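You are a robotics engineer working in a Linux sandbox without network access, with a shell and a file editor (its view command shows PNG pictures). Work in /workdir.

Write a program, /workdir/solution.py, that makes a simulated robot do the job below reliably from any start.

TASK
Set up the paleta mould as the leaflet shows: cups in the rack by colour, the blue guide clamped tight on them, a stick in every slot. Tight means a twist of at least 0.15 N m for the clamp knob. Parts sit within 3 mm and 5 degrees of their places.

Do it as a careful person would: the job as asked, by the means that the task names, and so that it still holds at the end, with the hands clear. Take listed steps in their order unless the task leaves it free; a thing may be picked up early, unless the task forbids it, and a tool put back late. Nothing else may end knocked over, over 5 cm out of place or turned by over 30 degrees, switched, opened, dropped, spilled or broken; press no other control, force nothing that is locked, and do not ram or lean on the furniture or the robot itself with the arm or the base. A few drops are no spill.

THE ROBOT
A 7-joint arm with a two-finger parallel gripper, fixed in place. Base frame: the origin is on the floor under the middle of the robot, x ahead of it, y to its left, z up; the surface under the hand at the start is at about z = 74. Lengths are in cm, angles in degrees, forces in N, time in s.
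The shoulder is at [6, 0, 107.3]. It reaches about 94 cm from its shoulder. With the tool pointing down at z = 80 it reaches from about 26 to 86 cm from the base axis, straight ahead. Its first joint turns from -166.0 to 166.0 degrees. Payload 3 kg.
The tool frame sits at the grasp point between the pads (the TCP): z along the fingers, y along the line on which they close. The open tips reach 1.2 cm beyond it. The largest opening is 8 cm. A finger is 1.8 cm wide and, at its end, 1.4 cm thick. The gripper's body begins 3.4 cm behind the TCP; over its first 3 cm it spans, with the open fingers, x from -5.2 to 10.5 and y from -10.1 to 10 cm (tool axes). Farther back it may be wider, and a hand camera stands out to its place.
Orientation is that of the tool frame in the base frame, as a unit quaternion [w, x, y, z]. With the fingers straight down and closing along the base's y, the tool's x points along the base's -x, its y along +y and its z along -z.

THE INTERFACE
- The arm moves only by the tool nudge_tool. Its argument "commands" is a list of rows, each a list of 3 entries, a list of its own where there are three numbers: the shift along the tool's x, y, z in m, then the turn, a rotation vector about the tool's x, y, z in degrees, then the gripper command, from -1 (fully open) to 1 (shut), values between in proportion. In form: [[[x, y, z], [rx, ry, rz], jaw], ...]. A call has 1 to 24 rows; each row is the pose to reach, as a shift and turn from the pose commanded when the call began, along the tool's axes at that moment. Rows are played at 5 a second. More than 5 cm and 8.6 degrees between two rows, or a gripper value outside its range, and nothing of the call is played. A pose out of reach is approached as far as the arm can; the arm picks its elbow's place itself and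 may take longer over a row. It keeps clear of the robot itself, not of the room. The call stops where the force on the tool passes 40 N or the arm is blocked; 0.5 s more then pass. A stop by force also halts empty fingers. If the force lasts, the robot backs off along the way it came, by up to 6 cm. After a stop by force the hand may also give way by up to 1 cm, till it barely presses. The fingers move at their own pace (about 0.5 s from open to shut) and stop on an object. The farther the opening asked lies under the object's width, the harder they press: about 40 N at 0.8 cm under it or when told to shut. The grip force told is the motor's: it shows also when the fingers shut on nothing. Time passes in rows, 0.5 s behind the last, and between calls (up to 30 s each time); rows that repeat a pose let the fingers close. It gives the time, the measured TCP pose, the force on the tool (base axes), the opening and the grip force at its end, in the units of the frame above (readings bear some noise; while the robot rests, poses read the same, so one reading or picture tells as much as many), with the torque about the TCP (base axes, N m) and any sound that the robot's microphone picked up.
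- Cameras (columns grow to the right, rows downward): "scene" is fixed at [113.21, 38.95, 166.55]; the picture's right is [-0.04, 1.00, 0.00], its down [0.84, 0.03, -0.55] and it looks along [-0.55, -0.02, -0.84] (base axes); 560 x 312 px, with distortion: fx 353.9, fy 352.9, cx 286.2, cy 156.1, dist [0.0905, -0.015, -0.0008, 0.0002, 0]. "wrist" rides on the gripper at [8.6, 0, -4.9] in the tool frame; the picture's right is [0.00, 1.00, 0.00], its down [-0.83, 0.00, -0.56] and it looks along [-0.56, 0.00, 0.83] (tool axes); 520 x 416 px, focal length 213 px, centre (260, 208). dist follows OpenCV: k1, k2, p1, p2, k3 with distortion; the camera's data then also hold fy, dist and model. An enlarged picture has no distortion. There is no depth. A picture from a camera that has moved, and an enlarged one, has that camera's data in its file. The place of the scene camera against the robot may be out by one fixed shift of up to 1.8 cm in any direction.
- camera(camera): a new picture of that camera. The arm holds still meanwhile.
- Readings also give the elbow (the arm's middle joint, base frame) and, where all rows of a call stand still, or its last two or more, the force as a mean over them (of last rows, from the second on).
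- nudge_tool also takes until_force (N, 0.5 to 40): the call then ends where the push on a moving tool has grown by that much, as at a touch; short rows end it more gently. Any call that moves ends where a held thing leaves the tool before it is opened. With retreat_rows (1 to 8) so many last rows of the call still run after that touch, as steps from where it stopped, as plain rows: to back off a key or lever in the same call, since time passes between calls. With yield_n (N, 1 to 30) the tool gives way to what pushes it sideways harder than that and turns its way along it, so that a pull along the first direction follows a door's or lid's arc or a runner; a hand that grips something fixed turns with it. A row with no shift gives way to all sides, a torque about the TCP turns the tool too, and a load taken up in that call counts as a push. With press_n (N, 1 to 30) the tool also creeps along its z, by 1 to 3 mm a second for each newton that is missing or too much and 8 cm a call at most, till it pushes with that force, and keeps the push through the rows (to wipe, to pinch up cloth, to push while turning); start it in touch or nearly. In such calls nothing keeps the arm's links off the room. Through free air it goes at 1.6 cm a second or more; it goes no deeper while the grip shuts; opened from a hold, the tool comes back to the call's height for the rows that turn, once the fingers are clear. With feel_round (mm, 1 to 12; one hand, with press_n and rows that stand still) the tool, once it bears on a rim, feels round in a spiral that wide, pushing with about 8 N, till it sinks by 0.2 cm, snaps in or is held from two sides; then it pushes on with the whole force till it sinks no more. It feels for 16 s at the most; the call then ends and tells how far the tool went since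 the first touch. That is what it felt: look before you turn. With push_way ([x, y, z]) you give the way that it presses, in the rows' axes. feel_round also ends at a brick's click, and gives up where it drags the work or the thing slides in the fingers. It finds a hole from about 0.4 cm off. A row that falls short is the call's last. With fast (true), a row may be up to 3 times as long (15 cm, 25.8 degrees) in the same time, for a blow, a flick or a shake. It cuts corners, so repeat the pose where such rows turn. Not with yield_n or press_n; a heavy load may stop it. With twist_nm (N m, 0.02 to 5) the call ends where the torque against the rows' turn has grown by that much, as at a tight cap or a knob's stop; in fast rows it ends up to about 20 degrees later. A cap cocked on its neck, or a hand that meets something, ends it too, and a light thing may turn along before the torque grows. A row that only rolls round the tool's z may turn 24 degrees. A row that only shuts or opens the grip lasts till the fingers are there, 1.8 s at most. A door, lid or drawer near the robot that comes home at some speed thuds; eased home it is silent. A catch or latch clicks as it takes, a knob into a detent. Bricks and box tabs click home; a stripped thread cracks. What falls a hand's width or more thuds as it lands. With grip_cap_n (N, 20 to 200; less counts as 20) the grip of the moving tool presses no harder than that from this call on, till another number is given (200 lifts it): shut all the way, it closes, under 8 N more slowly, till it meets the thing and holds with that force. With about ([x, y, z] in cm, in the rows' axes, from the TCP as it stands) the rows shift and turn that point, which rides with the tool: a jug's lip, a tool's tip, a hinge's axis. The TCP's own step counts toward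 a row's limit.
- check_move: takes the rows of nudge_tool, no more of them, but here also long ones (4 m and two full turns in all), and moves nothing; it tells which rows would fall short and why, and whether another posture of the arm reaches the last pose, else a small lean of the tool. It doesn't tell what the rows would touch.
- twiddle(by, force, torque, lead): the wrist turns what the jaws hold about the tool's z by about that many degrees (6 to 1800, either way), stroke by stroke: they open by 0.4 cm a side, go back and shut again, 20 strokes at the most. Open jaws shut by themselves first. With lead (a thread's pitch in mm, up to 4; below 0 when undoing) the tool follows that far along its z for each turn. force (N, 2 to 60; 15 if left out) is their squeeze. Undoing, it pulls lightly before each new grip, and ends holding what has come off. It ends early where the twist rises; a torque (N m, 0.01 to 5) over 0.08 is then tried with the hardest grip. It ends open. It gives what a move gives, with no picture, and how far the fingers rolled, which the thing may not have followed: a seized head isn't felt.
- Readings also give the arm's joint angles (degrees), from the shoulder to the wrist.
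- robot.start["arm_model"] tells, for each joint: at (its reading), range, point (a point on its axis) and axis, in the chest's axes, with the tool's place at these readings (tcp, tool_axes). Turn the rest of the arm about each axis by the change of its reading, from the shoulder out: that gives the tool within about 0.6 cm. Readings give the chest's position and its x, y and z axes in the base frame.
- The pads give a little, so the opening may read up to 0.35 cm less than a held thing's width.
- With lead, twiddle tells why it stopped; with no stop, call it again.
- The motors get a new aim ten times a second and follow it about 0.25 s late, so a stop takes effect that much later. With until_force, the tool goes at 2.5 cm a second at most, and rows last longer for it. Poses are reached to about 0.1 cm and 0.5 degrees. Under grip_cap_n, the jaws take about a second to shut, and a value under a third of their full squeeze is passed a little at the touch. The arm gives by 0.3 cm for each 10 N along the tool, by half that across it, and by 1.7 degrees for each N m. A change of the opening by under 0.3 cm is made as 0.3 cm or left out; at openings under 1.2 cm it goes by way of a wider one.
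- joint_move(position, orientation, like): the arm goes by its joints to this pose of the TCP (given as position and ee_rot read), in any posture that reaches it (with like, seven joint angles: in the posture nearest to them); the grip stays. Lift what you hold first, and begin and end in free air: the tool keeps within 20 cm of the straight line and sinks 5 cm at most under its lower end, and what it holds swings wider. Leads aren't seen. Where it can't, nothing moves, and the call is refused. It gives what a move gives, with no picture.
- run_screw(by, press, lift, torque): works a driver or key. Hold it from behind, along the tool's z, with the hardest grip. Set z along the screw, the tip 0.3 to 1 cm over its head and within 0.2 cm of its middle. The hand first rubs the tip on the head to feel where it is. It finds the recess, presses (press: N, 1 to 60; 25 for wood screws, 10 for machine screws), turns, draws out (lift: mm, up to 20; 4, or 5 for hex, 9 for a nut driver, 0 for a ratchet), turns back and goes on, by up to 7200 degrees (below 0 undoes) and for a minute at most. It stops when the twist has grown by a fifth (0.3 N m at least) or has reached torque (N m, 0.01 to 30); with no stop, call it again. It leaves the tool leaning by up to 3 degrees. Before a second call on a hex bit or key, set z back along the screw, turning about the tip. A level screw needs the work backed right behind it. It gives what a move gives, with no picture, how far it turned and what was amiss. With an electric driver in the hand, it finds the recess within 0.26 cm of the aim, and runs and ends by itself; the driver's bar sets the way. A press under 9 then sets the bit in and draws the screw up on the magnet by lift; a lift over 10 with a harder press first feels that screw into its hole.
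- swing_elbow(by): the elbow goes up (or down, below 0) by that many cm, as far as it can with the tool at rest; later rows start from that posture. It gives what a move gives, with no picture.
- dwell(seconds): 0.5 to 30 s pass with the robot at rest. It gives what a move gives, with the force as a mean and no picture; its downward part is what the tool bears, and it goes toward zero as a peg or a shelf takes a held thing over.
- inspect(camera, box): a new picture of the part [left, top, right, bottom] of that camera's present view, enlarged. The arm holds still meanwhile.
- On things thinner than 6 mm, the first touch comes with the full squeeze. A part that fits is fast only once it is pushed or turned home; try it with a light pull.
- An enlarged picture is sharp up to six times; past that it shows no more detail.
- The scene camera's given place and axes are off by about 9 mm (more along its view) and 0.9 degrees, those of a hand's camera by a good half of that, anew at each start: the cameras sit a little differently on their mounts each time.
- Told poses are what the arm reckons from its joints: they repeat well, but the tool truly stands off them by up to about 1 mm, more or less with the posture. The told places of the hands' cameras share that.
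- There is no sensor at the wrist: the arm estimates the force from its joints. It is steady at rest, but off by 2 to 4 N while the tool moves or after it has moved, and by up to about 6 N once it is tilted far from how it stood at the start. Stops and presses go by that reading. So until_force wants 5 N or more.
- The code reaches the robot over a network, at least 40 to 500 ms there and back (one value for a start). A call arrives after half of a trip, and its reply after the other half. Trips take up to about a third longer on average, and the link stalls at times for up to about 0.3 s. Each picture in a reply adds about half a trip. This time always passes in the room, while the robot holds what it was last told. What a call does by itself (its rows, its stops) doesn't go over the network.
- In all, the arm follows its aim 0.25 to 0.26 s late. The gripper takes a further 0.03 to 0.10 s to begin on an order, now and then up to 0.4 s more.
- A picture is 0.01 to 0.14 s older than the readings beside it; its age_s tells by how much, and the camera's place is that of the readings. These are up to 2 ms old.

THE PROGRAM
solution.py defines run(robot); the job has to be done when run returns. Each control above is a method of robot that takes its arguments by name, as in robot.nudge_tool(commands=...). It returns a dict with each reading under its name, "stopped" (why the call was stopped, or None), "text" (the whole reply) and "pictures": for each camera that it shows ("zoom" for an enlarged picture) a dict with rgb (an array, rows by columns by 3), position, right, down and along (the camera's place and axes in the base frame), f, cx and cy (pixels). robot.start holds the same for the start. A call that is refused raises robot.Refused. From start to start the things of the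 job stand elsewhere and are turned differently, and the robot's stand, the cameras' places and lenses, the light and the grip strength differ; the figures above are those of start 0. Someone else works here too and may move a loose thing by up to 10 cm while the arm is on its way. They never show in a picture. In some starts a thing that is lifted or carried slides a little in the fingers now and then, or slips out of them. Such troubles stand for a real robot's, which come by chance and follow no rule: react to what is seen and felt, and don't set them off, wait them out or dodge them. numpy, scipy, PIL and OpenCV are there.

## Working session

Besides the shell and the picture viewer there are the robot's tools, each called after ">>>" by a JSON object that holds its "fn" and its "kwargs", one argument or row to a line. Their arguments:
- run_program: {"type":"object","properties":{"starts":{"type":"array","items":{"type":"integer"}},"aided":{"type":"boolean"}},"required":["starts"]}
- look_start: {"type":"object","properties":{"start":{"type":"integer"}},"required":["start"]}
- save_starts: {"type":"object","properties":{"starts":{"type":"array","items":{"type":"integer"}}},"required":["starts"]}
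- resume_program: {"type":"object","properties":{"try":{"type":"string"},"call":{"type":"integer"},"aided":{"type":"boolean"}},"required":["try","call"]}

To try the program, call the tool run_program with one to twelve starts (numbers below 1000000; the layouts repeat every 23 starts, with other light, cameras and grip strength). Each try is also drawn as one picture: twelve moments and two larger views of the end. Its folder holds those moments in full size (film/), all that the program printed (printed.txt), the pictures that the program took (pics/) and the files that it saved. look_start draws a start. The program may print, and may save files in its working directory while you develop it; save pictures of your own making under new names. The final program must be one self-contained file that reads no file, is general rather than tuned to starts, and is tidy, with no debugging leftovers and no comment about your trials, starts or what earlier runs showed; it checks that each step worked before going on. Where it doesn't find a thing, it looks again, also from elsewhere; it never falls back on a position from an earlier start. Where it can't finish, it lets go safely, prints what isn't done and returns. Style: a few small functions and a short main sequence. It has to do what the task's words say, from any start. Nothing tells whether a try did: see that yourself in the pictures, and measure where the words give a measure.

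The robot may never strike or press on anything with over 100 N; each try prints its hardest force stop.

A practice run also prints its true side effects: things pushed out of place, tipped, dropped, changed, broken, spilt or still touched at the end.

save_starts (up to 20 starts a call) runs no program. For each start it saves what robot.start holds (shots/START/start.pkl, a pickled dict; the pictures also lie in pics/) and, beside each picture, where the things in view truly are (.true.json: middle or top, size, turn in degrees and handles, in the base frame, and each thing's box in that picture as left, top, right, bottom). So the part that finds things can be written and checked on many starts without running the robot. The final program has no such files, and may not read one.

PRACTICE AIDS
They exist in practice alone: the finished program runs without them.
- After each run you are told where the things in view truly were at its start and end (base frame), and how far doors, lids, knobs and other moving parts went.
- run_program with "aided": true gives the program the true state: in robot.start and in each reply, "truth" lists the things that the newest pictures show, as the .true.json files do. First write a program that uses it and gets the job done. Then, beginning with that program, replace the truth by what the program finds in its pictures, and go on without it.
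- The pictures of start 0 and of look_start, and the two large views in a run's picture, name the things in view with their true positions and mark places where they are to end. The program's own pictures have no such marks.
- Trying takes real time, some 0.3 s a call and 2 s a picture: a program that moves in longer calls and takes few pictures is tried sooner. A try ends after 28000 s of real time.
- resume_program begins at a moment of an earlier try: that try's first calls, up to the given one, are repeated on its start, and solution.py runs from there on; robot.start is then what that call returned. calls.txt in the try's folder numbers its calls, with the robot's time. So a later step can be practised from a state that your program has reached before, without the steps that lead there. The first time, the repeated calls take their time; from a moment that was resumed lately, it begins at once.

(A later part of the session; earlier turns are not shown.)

```bash
cd /workdir && cat src/f_things.py src/g_bench.py
```

```text
# ---------------------------------------------------------------- loose parts

Hold = namedtuple("Hold", "pose width cost final drop", defaults=(False, 0.0))


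class Kind:
    """A kind of part: its convex bodies, the ways it can lie, its seats in the rack and how many sides look alike."""

    def __init__(self, name, bodies, rests, seats, sides, cell, least, grip, marks=None):
        self.name, self.bodies, self.seats, self.sides, self.marks = name, bodies, seats, sides, marks
        self.least, self.grip, self.holds = least, grip, []
        self.likes = [turn(z=360 * k / sides) for k in range(sides)]
        self.boxes = [(corners.min(0), corners.max(0)) for corners, _ in bodies]
        self.corners = np.concatenate([corners for corners, _ in bodies])
        self.low, self.high = self.corners.min(0), self.corners.max(0)
        self.middle = (self.low + self.high) / 2
        self.faces = ConvexHull(self.corners).equations
        points = self.middle + grid(*[np.arange(-k, k + 1) * cell for k in ((self.high - self.middle) / cell + 2).astype(int)]).reshape(-1, 3)
        depth = self.depth(points)
        deep = depth > min(0.2, depth.max() / 2)
        self.inside, self.shell = points[deep], points[(depth < -0.4) & (depth > -0.4 - cell)]
        self.balls = np.concatenate([np.column_stack([points, depth])[deep][::2], np.pad(self.corners[::2], ((0, 0), (0, 1)))])
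        self.rests = [shift(*-carry(rest, self.middle)[:2], -carry(rest, self.corners)[:, 2].min()) @ rest for rest in rests]

    def depth(self, points):
        """How far inside the part the points lie."""
        return -(points @ self.faces[:, :3].T + self.faces[:, 3]).max(-1)

    def add_holds(self, yaw, width, heights, tilts, backs, cost=0.0, final=False):
        """Ways to grip across a width: tilted from the part's axis, and drawn back toward the fingertips."""
        hand = hand_balls(width + 2 * MARGIN)
        for height, tilt, back in itertools.product(heights, tilts, backs):
            for tilt in {tilt, -tilt}:
                pose = downward((0, 0, height), yaw, tilt) @ shift(z=-back)
                bite = max(self.depth(carry(pose, (0, 0, z))) - 0.4 * z for z in (0.2, 0.6, 1.0))
                if bite > 0 and clearance([box(np.eye(4), *corners) for corners in self.boxes], [pose], hand)[0] > 0.25:
                    self.holds.append(Hold(pose, width, cost + 0.2 * back + ramp(bite, 0.6, 0), final))


def lolly(start):
    """The corners of a stick from that far above its lower end."""
    corners = carry(shift(z=STICK_LENGTH / 2) @ turn(y=90), prism(STICK_LENGTH / 2, 0.5, 0.5, -0.1, 0.1))
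    return np.maximum(corners, (-1, -1, start))


def edge_hold(height, tilt):
    """Pinches a lying stick by its edges, fingertips on the ground; it is let go well over the guide and slides home."""
    pose = downward((0.1, 0, height), 0, tilt) @ shift(*-FINGERTIP)
    final = tilt < 70 and height > 6
    return Hold(pose, 1.0, 1 + abs(tilt - 50) / 40 + abs(height - 9) / 8, final, 13.2 - height)


CUP = Kind("cup", [(np.concatenate([ring(0.95, 2.25, 0, 0.3), ring(1.25, 2.55, 8.8, 0.4)]), None)],
           [turn(), turn(y=91.8), turn(x=91.8), turn(x=180)], [shift(x, y, CUP_SEAT) for x, y in PLACES],
           sides=2, cell=0.8, least=0.7, grip=20, marks=loop(ring(1.1, 2.4, 8.8, 0.25)))
CUP.add_holds(90, 2.5, (7.8, 7.2), (0, 12, 24), (0, 0.6), final=True)
CUP.add_holds(90, 2.5, (7.8, 7.2), (35, 45, 55, 65), (0, 0.6))
CUP.add_holds(0, 5.1, (7.8, 7.2), (0, 12, 24, 35, 45, 55, 65), (0, 0.6), 0.2)
CUP.add_holds(90, 2.4, (2.0, 4.4, 6.5), (60, 75, 90, 105, 120, 135), (0.6, 1.5, 2.1), 0.2)
CUP.add_holds(0, 4.9, (2.0, 4.4, 6.5), (60, 75, 90, 105, 120, 135), (0.3, 0.7), 0.2)
KNOB = Kind("knob", [(lathe((1.3, 0.65), (1.42, 0.85), (1.42, 1.9), (1.25, 2.1)), "black"), (lathe((0.9, 0), (0.9, 0.65)), "brass")],
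            [turn(), turn(y=90), turn(x=180)], [shift(0, y, THREAD_START) for y in STUDS],
            sides=24, cell=0.5, least=0.55, grip=200)
KNOB.add_holds(0, 2.8, (1.4,), (0,), (0.25,), final=True)
KNOB.add_holds(0, 2.8, (1.4,), (15, 28, 40, 48), (0.25, 0.6), 0.3, final=True)
KNOB.add_holds(0, 2.8, (1.4,), (48, 62, 75, 90, 105, 118, 132, 140, 152, 180), (0.25, 0.6, 1.0), 0.3)
GUIDE = Kind("guide", [(prism(3.4, 15.3, 0.05, -GUIDE_THICK, 0), None), (prism(0.55, 2.2, 0.2, 0, 2.2), None)],
             [turn()], [shift(z=GUIDE_TOP)], sides=1, cell=1.0, least=0.5, grip=200,
             marks=np.concatenate([loop(ring(0.385, 0.385, 0, 0.385, 10) + dot) for dot in DOTS]))
GUIDE.add_holds(0, 4.4, (1.5,), (0, 12, 24), (0,), final=True)
GUIDE.add_holds(180, 4.4, (1.5,), (0, 12, 24), (0,), final=True)
STICK = Kind("stick", [(lolly(0), None)], [turn(y=90)], [shift(x, y, STICK_SEAT) for x, y in PLACES],
             sides=2, cell=0.5, least=0.56, grip=40)
STICK.likes += [like @ shift(z=STICK_LENGTH) @ turn(x=180) for like in STICK.likes]
STICK.holds += [Hold(downward((0, y, STICK_LENGTH - 0.3), 90, tilt), 0.2, abs(y), True) for y in (0, 0.3, -0.3) for tilt in (0, 14, -14)]
STICK.holds += [edge_hold(height, tilt) for height in (1.0, 3.0, 5.0, 7.0, 8.7, 10.4) for tilt in (42, 50, 58, 66, 90)]
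STUB = Kind("stick", [(lolly(GUIDE_TOP - STICK_SEAT), None)], [], [], sides=2, cell=0.5, least=0.5, grip=0)


class Thing:
    """One loose part: where it is thought to be, and its seat in the rack once it is there."""

    def __init__(self, kind, material, pose=None):
        self.kind, self.material, self.pose = kind, material, pose
        self.name = f"{material} cup" if kind is CUP else kind.name
        self.in_hand, self.seat, self.sure, self.astray = None, None, False, False

    @property
    def done(self):
        return self.seat is not None

    @property
    def middle(self):
        return carry(self.pose, self.kind.middle)

    @property
    def seated(self):
        """What shows of it in its seat."""
        return Thing(STUB, self.material) if self.kind is STICK else self

    def bodies(self, view, pose):
        """Its bodies with their materials, the farthest from the camera first."""
        eye = carry(inv(pose), view.pose[:3, 3])
        return sorted([(corners, material or self.material) for corners, material in self.kind.bodies],
                      key=lambda body: -np.linalg.norm(body[0].mean(0) - eye))

    def shape(self, view, pose):
        edges = [(silhouette(view, pose, corners), material) for corners, material in self.bodies(view, pose)]
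        if self.kind.marks is not None and angle(carry(inv(pose), view.pose[:3, 3]) - self.kind.marks[0, 0], Z) < 75:
            edges.append((self.kind.marks, "dark"))
        return edges

    def details(self, view, pose):
        """Its short edges alone: those that a mere strip of its colour lacks."""
        return [(edges[np.linalg.norm(edges[:, 1] - edges[:, 0], axis=1) < 1], "any") for edges, _ in self.shape(view, pose)]


def ground(boxes, points):
    """The height of the highest level top under each point."""
    height = np.zeros(points.shape[:-1])
    for pose, half in boxes:
        over = (np.abs((points - pose[:3, 3]) @ pose[:3, :2]) < half[:2]).all(-1)
        height = np.where(over & (pose[2, 2] > 0.99), np.maximum(height, pose[2, 3] + half[2]), height)
    return height


def evidence(view, material, points):
    """How much the picture shows the material at the points, and where no other cup is in the way."""
    value = view.sample(view.tint(material), points)
    return value, view.sees(points) & (view.sample(view.tint("cup"), points) - value < 0.5)


def agreement(views, thing, pose):
    """From 0 to 1, how well the thing's image at the pose covers its colours; None where no view can tell."""
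    middle, span = carry(pose, thing.kind.middle), np.linalg.norm(thing.kind.high - thing.kind.middle) + 1
    shared = total = 0.0
    for view in views:
        across = unit(np.cross(middle - view.pose[:3, 3], view.pose[:3, 1]))
        down = unit(np.cross(middle - view.pose[:3, 3], across))
        points = middle + grid(*[np.linspace(-span, span, 70)] * 2).reshape(-1, 2) @ [across, down]
        pixels, drawn, near = view.project(points), np.full(len(points), -1), False
        bodies = thing.bodies(view, pose)
        for i, (corners, _) in enumerate(bodies):
            sides = ConvexHull(view.project(carry(pose, corners)), qhull_options="QJ").equations
            outside = (pixels @ sides[:, :2].T + sides[:, 2]).max(1) / view.scale(middle)
            drawn, near = np.where(outside < 0, i, drawn), near | (outside < 0.6)
        open_ = near & evidence(view, thing.material, points)[1]
        if open_.sum() > 0.3 * near.sum():
            for i, (_, material) in enumerate(bodies):
                value, mask = view.sample(view.tint(material), points[open_]), drawn[open_] == i
                shared, total = shared + 2 * value[mask].sum(), total + value.sum() + mask.sum()
    return shared / total if total else None


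def settle(views, thing, pose, spread, reaches=(0.8, 0.5, 0.3, 0.2, 0.12)):
    """Fits a thing to the pictures, with the spread along the base's axes; gives a score and the pose."""
    about = inv(pose) @ shift(*carry(pose, thing.kind.middle))
    pose, _ = fit(views, pose, thing.shape, spread, reaches, about)
    return agreement(views, thing, pose) or 0.0, pose


def search_flat(views, thing, others, near, half):
    """Scores and poses for the ways a flat thing could lie within half of near."""
    rest, fits = thing.kind.rests[0], []
    size = np.ptp(carry(rest, thing.kind.corners), axis=0)[:2]
    for height in (-1.1, -0.4, 0.2, 1.0, 2.0, 3.2, 6.3, 9.4, 10.3, 11.8):
        plane = shift(z=BOARD_HEIGHT + height - near[2, 3]) @ near
        pose, score = spot(views, thing.material, plane, size, half + size.max() / 2 + 2, np.arange(-90, 90, 3), others)
        if score > 0.12:
            pose = pose @ shift(z=-rest[2, 3]) @ rest
            score, pose = settle(views, thing, pose, (0.6, 0.6, 0.8, 5, 5, 5), (1.0, 0.8, 0.5, 0.3, 0.2, 0.12))
            fits.append(((score + fit(views, pose, thing.details, [0.01] * 6, [0.12])[1]) / 2, pose))
    return fits


def search(views, thing, floors, others, middle, half):
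    """Scores and poses for the best ways a thing could rest within half of the middle."""
    kind, cell = thing.kind, 0.5
    corner = np.array([*middle[:2] - half, BOARD_HEIGHT - TABLE_DROP + cell / 2])
    flat = corner + grid(*[np.arange(0, 2 * half, cell)] * 2, [0.0])[:, :, 0]
    floor = ground(floors, flat)
    space = flat[:, :, None] + np.arange(0, 14, cell)[:, None] * Z
    shown, seen = np.zeros((2, *space.shape[:-1]))
    for view in views:
        value, open_ = evidence(view, thing.material, space)
        shown, seen = shown + value * open_, seen + open_
    filled = (shown / np.maximum(seen, 2)) ** 3 * (space[..., 2] > floor[..., None])
    busy = filled > 0.05
    filled[busy] *= distance_to(others, space[busy]) > 0.5
    heap = cv2.GaussianBlur((filled * (space[..., 2] < floor[..., None] + kind.high.max())).sum(2), (0, 0), 2)
    peaks = np.argwhere((heap == cv2.dilate(heap, np.ones((9, 9)))) & (heap > 0.2))
    guesses = []
    for peak, rest in itertools.product(peaks[np.argsort(-heap[tuple(peaks.T)])[:5]], kind.rests):
        spots = tuple(np.clip(peak + grid(*[np.arange(-5, 6)] * 2).reshape(-1, 2), 0, len(flat) - 1).T)
        spots = np.column_stack([flat[spots][:, :2], floor[spots]])
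        for yaw in np.arange(0, 360 / kind.sides if abs(rest[2, 2]) > 0.9 else 360, 30):
            scores = 0
            for points, sign in ((kind.inside, 1), (kind.shell[::3], -1)):
                cells = np.round((spots[:, None] + carry(turn(z=yaw) @ rest, points) - corner) / cell).astype(int)
                scores = scores + sign * filled[tuple(np.moveaxis(np.clip(cells, 0, np.array(filled.shape) - 1), -1, 0))].mean(-1)
            guesses.append((scores.max(), level(spots[scores.argmax()], yaw) @ rest))
    guesses.sort(key=lambda guess: -guess[0])
    fits = [settle(views, thing, pose, (1, 1, 0.05, 0, 0, 20)) for score, pose in guesses[:14] if score > 0.55 * guesses[0][0]]
    fits.sort(key=lambda found: -found[0])
    leaning = [settle(views, thing, pose, (1, 1, 1, 20, 20, 20), (1.2, 1.2, 0.8, 0.8, 0.5, 0.3, 0.2, 0.12)) for _, pose in fits[:4]]
    return fits + [(score - 0.06, pose) for score, pose in leaning]


# ---------------------------------------------------------------- the bench: what stands where, and safe ways between

class Bench:
    """What is known about the table, and moves that keep clear of it."""

    def __init__(self, robot):
        self.arm = Arm(robot)
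        self.board = self.rack = self.leaflet = self.holder = None
        self.things = []
        self.held = self.hold = None

    def all(self, kind):
        return [thing for thing in self.things if thing.kind is kind]

    def fixtures(self):
        boxes = [box(self.board, *corners) for corners in [TABLE, BOARD] + SUPPORTS] + [box(self.rack, *corners) for corners in RACK_BOXES]
        boxes.append(box(self.leaflet @ LEAFLET_FACE, (-LEAFLET_HEIGHT / 2, -LEAFLET_WIDTH / 2, -0.5),
                         (LEAFLET_HEIGHT / 2, LEAFLET_WIDTH / 2, 0.3)))
        boxes.append(box(self.leaflet, (-22, -LEAFLET_WIDTH / 2, 0), (-12, LEAFLET_WIDTH / 2, 20)))
        return boxes + [box(self.holder, *HOLDER)]

    def obstacles(self, without=None):
        return self.fixtures() + [box(thing.pose, *corners) for thing in self.things for corners in thing.kind.boxes
                                  if thing.pose is not None and thing not in (without, self.held)]

    def keep_outs(self):
        """The obstacles, and all the room into which a part may have been moved."""
        return self.obstacles() + [box(self.board, (-14, -55, 0), (30, 45, 11.5))]

    def move_rack(self, pose):
        """Notes where the rack is now; what sits in it goes along."""
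        for thing in self.things:
            if thing.done:
                thing.pose = pose @ inv(self.rack) @ thing.pose
        self.rack = pose

    def free_seats(self, thing):
        """The seats for its kind that no other thing takes up."""
        others = [inv(self.rack) @ other.pose for other in self.all(thing.kind) if other is not thing and other.pose is not None]
        return [seat for seat in thing.kind.seats if all(apart(seat, pose) > 2 for pose in others)]

    def gaps(self, poses, joints, boxes, opening=None):
        """The gaps that the hand with its load, and the arm, leave at each pose."""
        balls = hand_balls(self.arm.width if opening is None else opening)
        if self.held:
            load = self.held.kind.balls
            balls = np.concatenate([balls, np.column_stack([carry(self.held.in_hand, load[:, :3]), load[:, 3]])])
        return clearance(boxes, poses, balls), self.arm.linkage.clearance(boxes, joints)

    def route(self, goal, height):
        """Three legs to the goal: up to that height, across by the joints, and down."""
        arm = self.arm
        high = [shift(z=max(height - pose[2, 3], 0)) @ pose for pose in (arm.pose, goal)]
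        legs = [between(arm.pose, high[0], 3), None, between(high[1], goal, 3)]
        joints, reached = arm.linkage.solve([arm.pose] + legs[0] + [high[1]] + legs[2])
        split = len(legs[0]) + 1
        joints[:split, 6] += np.round((arm.joints[6] - joints[:split, 6]) / 360) * 360
        change = joints[split] - joints[split - 1]
        count = int((np.abs(change) / [3, 3, 5, 5, 6, 6, 6]).max()) + 1
        across = joints[split - 1] + np.outer(np.arange(1, count + 1) / count, change)
        legs[1] = list(arm.linkage.poses(across[:-1])) + [high[1]]
        return legs, np.concatenate([joints[:split], across, joints[split + 1:]]), reached[split:].all()

    def travel(self, goal):
        """Goes to a pose in free air by the lowest clear way."""
        arm, boxes, best = self.arm, self.keep_outs(), (-99, None)
        lowest = min(arm.pose[2, 3], goal[2, 3])
        for height in lowest + np.array([0, 2, 4, 6, 9, 12, 16, 21, 27, 34, 42]):
            legs, joints, reached = self.route(goal, height)
            hand, links = self.gaps([arm.pose] + sum(legs, []), joints, boxes)
            needed = np.repeat(np.minimum([hand[0] - 0.05, 1.5, hand[-1] - 0.05], 1.5), [len(legs[0]) + 1, len(legs[1]), len(legs[2])])
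            spare = min((hand - needed).min(), links.min() - min(3, links[0] - 0.2, links[-1] - 0.2))
            if reached and spare > best[0]:
                best = spare, legs
            if best[0] >= 0:
                break
        if best[0] < -0.7:
            raise Trouble("no clear way for the arm")
        for leg in best[1]:
            if apart(arm.pose, leg[-1]) > 0.25 or np.linalg.norm(rotvec(inv(arm.pose) @ leg[-1])) > 0.5:
                stop = arm.follow([pose for a, b in zip([arm.pose] + leg, leg) for pose in between(a, b, 4.6, 8)])
                if stop:
                    raise Trouble(f"a move was stopped: {stop}")
                if leg is best[1][1]:
                    arm.raise_elbow()

    def hidden(self, view, thing):
        """Whether something else stands between the camera and a thing."""
        return distance_to(self.obstacles(thing), np.linspace(view.pose[:3, 3], thing.middle, 60)).min() < 0.7

    def bearing(self, point):
        return heading(point - self.arm.linkage.shoulder)

    def view_of(self, point, distance, yaw, lean=0.0):
        """Looks at a point with the hand camera, from as near to the wished stand as the arm can."""
        mount, stands = self.arm.mounts[0], []
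        for farther, swing, tilt in itertools.product((0, 4, 9, 16), (0, 20, -20, 45, -45, 80, -80), (0, 12, -12, 26)):
            pose = downward((0, 0, 0), self.bearing(point) + yaw + swing, lean + tilt)
            pose[:3, 3] = point - carry(pose @ mount, (distance + farther) * Z)
            stands.append((farther / 4 + abs(swing) / 20 + abs(tilt) / 12, pose))
        poses = [pose for _, pose in sorted(stands, key=lambda stand: stand[0])]
        joints, reached = self.arm.linkage.solve(poses)
        hand, links = self.gaps(poses, joints, self.keep_outs())
        good = np.flatnonzero(reached & (hand > 2) & (links > 4))
        if not len(good):
            raise Trouble("no place to look from")
        self.travel(poses[good[0]])
        return self.arm.look()
```

```bash
cd /workdir && cat src/h_find.py src/i_plan.py
```

```text
# ---------------------------------------------------------------- finding everything

RACK_VIEWS = [((8, 0, 3), 28, 0, 0), ((8, -7, 3), 26, 60, 0), ((8, 7, 3), 26, -60, 0), ((6, 0, 3), 30, 0, -22)]
WIDE_VIEWS = [((14, 20, 0), 34, -50, -5), ((14, 16, 0), 34, 50, -5),
              ((5, -28, 3), 34, 65, -5), ((5, -32, 3), 34, 0, -12), ((5, -34, 3), 34, -65, -5)]
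FAR_VIEWS = [((x, y, 0), 40, yaw, -8) for x, y in ((15, -45), (20, -5), (15, 40), (-12, 25)) for yaw in (-45, 45)]
RACK_SHARE = 0.42


def tour(bench, stands):
    for point, distance, yaw, lean in stands:
        yield bench.view_of(carry(bench.board, point), distance, yaw, lean)


def first_look(bench):
    """Places the board and the leaflet roughly, by the scene camera."""
    arm = bench.arm
    for height in (116, 128):
        arm.rise(max(height - arm.pose[2, 3], 1))
        scene = arm.look("scene")
        bench.board = bench.rack = find_board(scene)
        bench.leaflet = None if bench.board is None else find_leaflet(scene, bench.board)
        if bench.leaflet is not None:
            bench.holder = bench.board @ shift(*HOLDER_PLACE)
            return scene
    raise Trouble("the board and the leaflet were not found")


def measure_guide(bench):
    """Tours the board and calibrates the hand camera on the guide; gives the guide's pose and the views."""
    arm, near = bench.arm, bench.board @ shift(*GUIDE_PLACE)
    for _ in range(3):
        dotted, guesses, views = [], [], []
        for view in tour(bench, RACK_VIEWS + WIDE_VIEWS):
            if not views:
                balance(view, bench.board)
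            views.append(view)
            guess = spot_guide(view, near) if view.sees(carry(near, DOTS)).mean() > 0.9 else None
            if guess is not None:
                dotted.append(arm.zoom(view, carry(guess, DOTS), 12))
                guesses.append(guess)
        guide = calibrate(arm, dotted, guesses, [])
        guide = None if guide is None else calibrate(arm, dotted, [guide] * len(dotted), views)
        keep('dotted', *dotted), keep('wide', *views), LOG.update(guide=guide)
        if guide is not None:
            return guide, views
    raise Trouble("the guide was not found")


def measure_fixtures(bench, scene, views):
    """Measures board, rack, holder and leaflet, and corrects the scene camera's place by them."""
    arm, rough = bench.arm, bench.board
    bench.board = fit(views, rough, fixed(BOARD_EDGES, "warm"), (2, 2, 0, 0, 0, 2), (3, 1.5, 0.8, 0.4, 0.2))[0]
    bench.holder = fit(views, bench.board @ shift(*HOLDER_PLACE), fixed(HOLDER_EDGES), (1, 1, 0, 0, 0, 2), (0.8, 0.4, 0.2))[0]
    bench.rack, share = find_rack(views[:len(RACK_VIEWS)], bench.board)
    if share < RACK_SHARE:
        measure_rack(bench)
    arm.skew["scene"] = inv(scene.told) @ bench.board @ inv(rough) @ scene.pose
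    rack_edges, now = carry(inv(bench.board) @ bench.rack, RACK_EDGES), arm.look("scene")
    seen, _ = fit([now, arm.zoom(now, carry(bench.rack, RACK_EDGES), 20)], bench.board,
                  lambda view, pose: [(BOARD_EDGES, "warm"), (rack_edges, "any")], (2, 2, 3, 1, 1, 1), (1.5, 1, 0.5, 0.3, 0.2))
    arm.skew["scene"] = inv(now.told) @ bench.board @ inv(seen) @ now.pose
    bench.leaflet = fit([scene] + views[-3:], bench.board @ inv(rough) @ bench.leaflet, fixed(LEAFLET_EDGES),
                        (2, 2, 0, 0, 0, 4), (2.5, 1.5, 0.8, 0.4))[0]
    keep('scene', scene)
    note('board', pz(bench.board), 'rack', pz(inv(bench.board) @ bench.rack), share, 'skew', pz(arm.skew['wrist']), 'leaflet', pz(inv(bench.board) @ bench.leaflet), 'holder', pz(inv(bench.board) @ bench.holder))


def covered(bench):
    return any(guide.done for guide in bench.all(GUIDE))


def measure_rack(bench):
    """Finds the rack anew, from several sides."""
    views = list(tour(bench, RACK_VIEWS))
    pose, share = (find_covered_rack if covered(bench) else find_rack)(views, bench.rack)
    keep('racks', *views)
    note('RACK', share, pz(inv(bench.rack) @ pose))
    if share < RACK_SHARE - 0.1:
        raise Trouble("the rack was not found")
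    bench.move_rack(pose)


def sight_rack(bench, spots=()):
    """Follows small shifts of the rack from where the hand is, closely at the spots; False where it is not there."""
    view, shape = bench.arm.look(), covered_rack_shape if covered(bench) else rack_shape
    pose, share = fit([view], bench.rack, shape, (0.3, 0.3, 0, 0, 0, 0.5), (0.6, 0.4, 0.25, 0.15, 0.1))
    if share > RACK_SHARE and spots:
        close = [bench.arm.zoom(view, carry(pose, points), 15) for points in spots]
        pose, _ = fit(close, pose, shape, (0.1, 0.1, 0, 0, 0, 0.2), (0.2, 0.12, 0.08))
    note('sight', share, pz(inv(bench.rack) @ pose)[[0, 1, 5]])
    if share > RACK_SHARE:
        bench.move_rack(pose)
    return share > RACK_SHARE


def seek(bench, thing, views, middle, half, ruled_out=()):
    """Puts a thing where the views show it best, if they do."""
    thing.pose, kind = None, thing.kind
    boxes = bench.obstacles()
    if kind in (GUIDE, STICK):
        alike = [box(other.pose, *kind.boxes[0]) for other in bench.all(kind) if other.pose is not None]
        alike += [box(bench.board, *corners) for corners in SUPPORTS if kind is STICK]
        fits = search_flat(views, thing, alike + list(ruled_out), level(middle, heading(bench.rack[:3, 0])), half)
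    else:
        floors = boxes[:2] + [box(bench.rack, *RACK_BOXES[1]), box(bench.holder, *HOLDER)]
        floors += [box(guide.pose, *GUIDE.boxes[0]) for guide in bench.all(GUIDE) if guide.pose is not None]
        fits = search(views, thing, floors, boxes[2:] + list(ruled_out), middle, half)
    fits = [(score, pose) for score, pose in fits if clearance(boxes, [shift(z=-0.6) @ pose], kind.balls)[0] < 0]
    for seat in bench.free_seats(thing):
        if np.abs(carry(bench.rack, seat[:3, 3]) - middle)[:2].max() < half:
            score, pose = settle(views, thing.seated, bench.rack @ seat, (0.15, 0.15, 0.5, 1, 1, 1))
            fits.append((score + 0.05, pose))
    score, pose = max(fits, key=lambda found: found[0], default=(0.0, None))
    note('seek', thing.material, half, score, None if pose is None else pz(inv(bench.rack) @ pose))
    if score > kind.least:
        thing.pose = pose
    return thing.pose is not None


def read_pockets(bench):
    """Measures the sticks that stand in the holder; a stick that was thought to be there and is not counts as astray."""
    middle, points = carry(bench.holder, 7 * Z), carry(bench.holder, [(x, y, z) for x, y in POCKETS for z in (3, STICK_LENGTH)])
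    square = (heading(bench.holder[:3, 0]) - bench.bearing(middle) + 90) % 180 - 90
    views = [bench.arm.zoom(bench.view_of(middle, 24, square + yaw, 5), points, 12) for yaw in (-70, -25, 25, 70)]
    poses = []
    for x, y in POCKETS:
        fits = [fit(views, bench.holder @ shift(x, y) @ turn(y=lean), Thing(STICK, "any").shape, (0.1, 0.1, 0.05, 1.5, 1.5, 1),
                    (0.4, 0.25, 0.15, 0.1, 0.07), shift(z=1.5)) for lean in (-1.5, 0, 1.5)]
        pose, share = max(fits, key=lambda found: found[1])
        note('pocket', share, pz(inv(bench.holder @ shift(x, y)) @ pose))
        poses += [pose] * (share > 0.35)
    keep('pockets', *views)
    for stick in sorted(bench.all(STICK), key=lambda stick: stick.astray):
        if stick.astray or (not stick.done and stick.pose[2, 2] > 0.9):
            poses.sort(key=lambda pose: 0 if stick.astray else -apart(pose, stick.pose))
            stick.sure = bool(poses) and (stick.astray or apart(poses[-1], stick.pose) < 1)
            stick.pose, stick.astray = poses.pop() if stick.sure else stick.pose, not stick.sure


def inspect_round(bench, thing, ruled_out):
    """Looks at a thing's place from three sides and follows it if it is near by; True once it is measured."""
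    for attempt in range(3):
        pose, middle, wide, close = thing.pose, thing.middle, [], []
        for yaw, lean in ((-55, 0), (0, -25), (55, 0)):
            wide.append(bench.view_of(middle, 22, yaw, lean))
            close.append(bench.arm.zoom(wide[-1], middle + 1.25 * (carry(pose, thing.kind.corners) - middle), 12))
        keep('located', *close), keep('around', *wide)
        if seek(bench, thing, close, middle, 7, ruled_out) and np.linalg.norm(thing.middle - middle) < 1.5:
            return True
        if thing.pose is None and attempt:
            ruled_out.append(box(pose, thing.kind.low, thing.kind.high))
        if not seek(bench, thing, wide, middle, 20, ruled_out):
            break
    return False


def locate(bench, thing):
    """Finds a thing from close by: where it was last, else anywhere on the table."""
    if thing.kind is STICK and (thing.pose is None or apart(thing.pose, bench.holder) < 22):
        read_pockets(bench)
        if thing.sure:
            return
    thing.astray, ruled_out = True, []
    for stands in (None, RACK_VIEWS[1:3] + WIDE_VIEWS, FAR_VIEWS):
        if stands:
            views = list(tour(bench, stands)) + [bench.arm.look("scene")]
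            seek(bench, thing, views, carry(bench.board, (8, 0, 0)), 62, ruled_out)
        if thing.pose is not None and inspect_round(bench, thing, ruled_out):
            thing.sure, thing.astray = True, False
            return
    thing.pose = None
    raise Trouble(f"a {thing.name} was not found")


def survey(bench):
    """Finds the fixtures and lists the loose parts."""
    scene = first_look(bench)
    guide, views = measure_guide(bench)
    measure_fixtures(bench, scene, views)
    bench.things = [Thing(GUIDE, "blue", guide)] + [Thing(STICK, "stick", bench.holder @ shift(x, y)) for x, y in POCKETS]
    bench.things[0].sure = True
    note('guide', pz(inv(bench.rack) @ guide))
    for thing in [Thing(CUP, colour) for colour in 2 * COLOURS] + [Thing(KNOB, "knob") for _ in STUDS]:
        bench.things.append(thing)
        seen, middle = (views[-3:], (5, -33, 0)) if thing.kind is CUP else (views[:-3], (15, 18, 0))
        thing.astray = not seek(bench, thing, seen, carry(bench.board, middle), 32)
        thing.sure = thing.kind is CUP and not thing.astray and thing.pose[2, 2] > 0.9
    take_stock(bench)


def take_stock(bench, wanted=None):
    """Finds whatever has strayed, and the wanted thing if its pose is not sure."""
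    for thing in bench.things:
        if thing.astray or (thing is wanted and not thing.sure):
            locate(bench, thing)


# ---------------------------------------------------------------- choosing holds

Step = namedtuple("Step", "cost hold tool stop seat")
REGRIP_COST = 2.5


def strain(bench, thing, tools, width):
    """What it costs to hold a thing with the tool at each pose; infinite where the arm can't, or would touch.

    For a stick the fingertips may graze the ground.
    """
    costs, boxes = np.full(len(tools), np.inf), bench.obstacles(thing)
    tools = shift(z=0.35 * (thing.kind is STICK)) @ tools
    live = np.flatnonzero((tools[:, 2, 2] < -0.4) & (np.abs(tools[:, 2, 1]) < 0.15))
    if not len(live):
        return costs
    boxes = [one for one in boxes if distance_to([one], tools[live, :3, 3]).min() < 45]
    near = [one for one in boxes if distance_to([one], tools[live, :3, 3]).min() < 20]
    gap = clearance(near, tools[live], hand_balls(width + 2 * MARGIN))
    live, gap = live[gap > 0.12], gap[gap > 0.12]
    if len(live):
        joints, reached = bench.arm.linkage.solve(tools[live])
        room = bench.arm.linkage.clearance(boxes, joints)
        cost = (2 * np.exp(-gap / 0.3) + 2 * np.exp(-room / 1.5) + 2 * (1 + tools[live, 2, 2]) + 0.5 * ramp(joints[:, 3], 55, 31)
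                + 0.1 * np.abs(joints[:, 6] + 20) / 180)
        costs[live] = np.where(reached & (room > 1), cost, np.inf)
    return costs


def hold_costs(bench, thing, poses, holds):
    """For each pose of a thing and each hold, the least cost and the tool's pose, over the thing's like sides."""
    tools = np.asarray(poses)[:, None, None] @ np.array(thing.kind.likes) @ np.array([hold.pose for hold in holds])[:, None]
    costs, widths = np.empty(tools.shape[:3]), np.array([hold.width for hold in holds])
    for width in set(widths):
        some = tools[:, widths == width]
        costs[:, widths == width] = strain(bench, thing, some.reshape(-1, 4, 4), width).reshape(some.shape[:3])
    best = costs.argmin(2)[..., None, None, None]
    return costs.min(2) + [hold.cost for hold in holds], np.take_along_axis(tools, best, 2)[:, :, 0]


def free_spot(bench, thing):
    """The middle of the emptiest level patch within easy reach."""
    boxes = bench.obstacles(thing)
    points = carry(bench.board, grid(np.arange(-20, 30, 2.0), np.arange(-50, 50, 2.0), [0.0]).reshape(-1, 3))
    heights = ground(boxes, points[:, None] + ring(6, 6, 0, 6, 8))
    points[:, 2] = heights[:, 0]
    reach = np.linalg.norm((points - bench.arm.linkage.shoulder)[:, :2], axis=1)
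    merit = np.minimum(distance_to(boxes[2:], points + 5 * Z), 18) - 0.5 * np.maximum(np.abs(reach - 62) - 6, 0)
    merit -= 0.02 * np.linalg.norm(points - thing.middle, axis=1)
    return points[np.where((np.ptp(heights, axis=1) < 0.1) & (heights[:, 0] > 0), merit, -99).argmax()]


def stops_for(bench, thing, high=True):
    """Poses in which a thing may be set down for a new hold; a knob has room to be turned over on the guide."""
    spots = [free_spot(bench, thing)]
    if thing.kind is KNOB and high and covered(bench):
        spots += [carry(bench.rack, (0, y, GUIDE_TOP)) for y in (-7.0, 7.0)]
    return [level(spot, bench.bearing(spot) + yaw) @ rest for spot in spots for rest in thing.kind.rests if rest[2, 2] > -0.5
            for yaw in np.arange(0, 360 / thing.kind.sides if rest[2, 2] > 0.5 else 360, 45)]


def plan(bench, thing, seats, direct=False):
    """The cheapest first step toward one of the seats, or None where no hold reaches the thing."""
    holds, stops = thing.kind.holds, [bench.rack @ seat for seat in seats]
    (here,), (tools,) = hold_costs(bench, thing, [thing.pose], holds)
    at_release = [hold._replace(pose=shift(z=hold.drop) @ hold.pose, cost=hold.cost if hold.final else np.inf) for hold in holds]
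    onward = there = hold_costs(bench, thing, stops, at_release)[0]
    if not direct and (here + there).min() > REGRIP_COST and np.isfinite(here).any():
        stops += stops_for(bench, thing)
        costs = hold_costs(bench, thing, stops[len(seats):], holds)[0]
        for _ in range(4):
            onward = np.vstack([there, costs + (costs + onward.min(0)).min(1)[:, None] + REGRIP_COST])
    stop, hold = np.unravel_index((here + onward).argmin(), onward.shape)
    cost = here[hold] + onward[stop, hold]
    return Step(cost, holds[hold], tools[hold], stops[stop], seats[stop] if stop < len(seats) else None) if np.isfinite(cost) else None


def plan_fetch(bench, thing):
    """A pinch with the very fingertips and the arm stretched out, for a thing that no proper hold reaches."""
    steps, corners = [], carry(thing.pose, thing.kind.corners)
    offsets = grid(np.arange(-1.5, 0.4, 0.3), [0.0], np.arange(0.3, 1.9, 0.3)).reshape(-1, 3)
    overreach = np.linalg.norm(np.maximum(np.abs(offsets) - (0.6, 0, 0.8), 0), axis=1)
    for yaw in range(-45, 46, 9):
        poses = [downward(thing.middle, bench.bearing(thing.middle) + 180 + yaw, -lean) for lean in (0, 15, 30, 38, 45, 52)]
        tools = np.array([pose @ shift(*-offset) for pose in poses for offset in offsets])
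        width = np.ptp(corners @ poses[0][:3, 1])
        if width < 8 - 2 * MARGIN:
            costs = strain(bench, thing, tools, width) + 6 * np.tile(overreach, len(poses)) + width
            steps.append(Step(costs.min(), Hold(inv(thing.pose) @ tools[costs.argmin()], width, 0), tools[costs.argmin()], None, None))
    if not any(np.isfinite(step.cost) for step in steps):
        raise Trouble(f"the {thing.name} is out of reach")
    return min(steps, key=lambda step: step.cost)


def easiest(bench, poses):
    """Of these poses of the held thing and their likes, the one that the tool brings it to most easily, or None."""
    poses = [pose @ like for pose in poses for like in bench.held.kind.likes]
    costs = strain(bench, bench.held, np.array(poses) @ inv(bench.held.in_hand), bench.arm.width)
    return poses[costs.argmin()] if np.isfinite(costs.min()) else None
```

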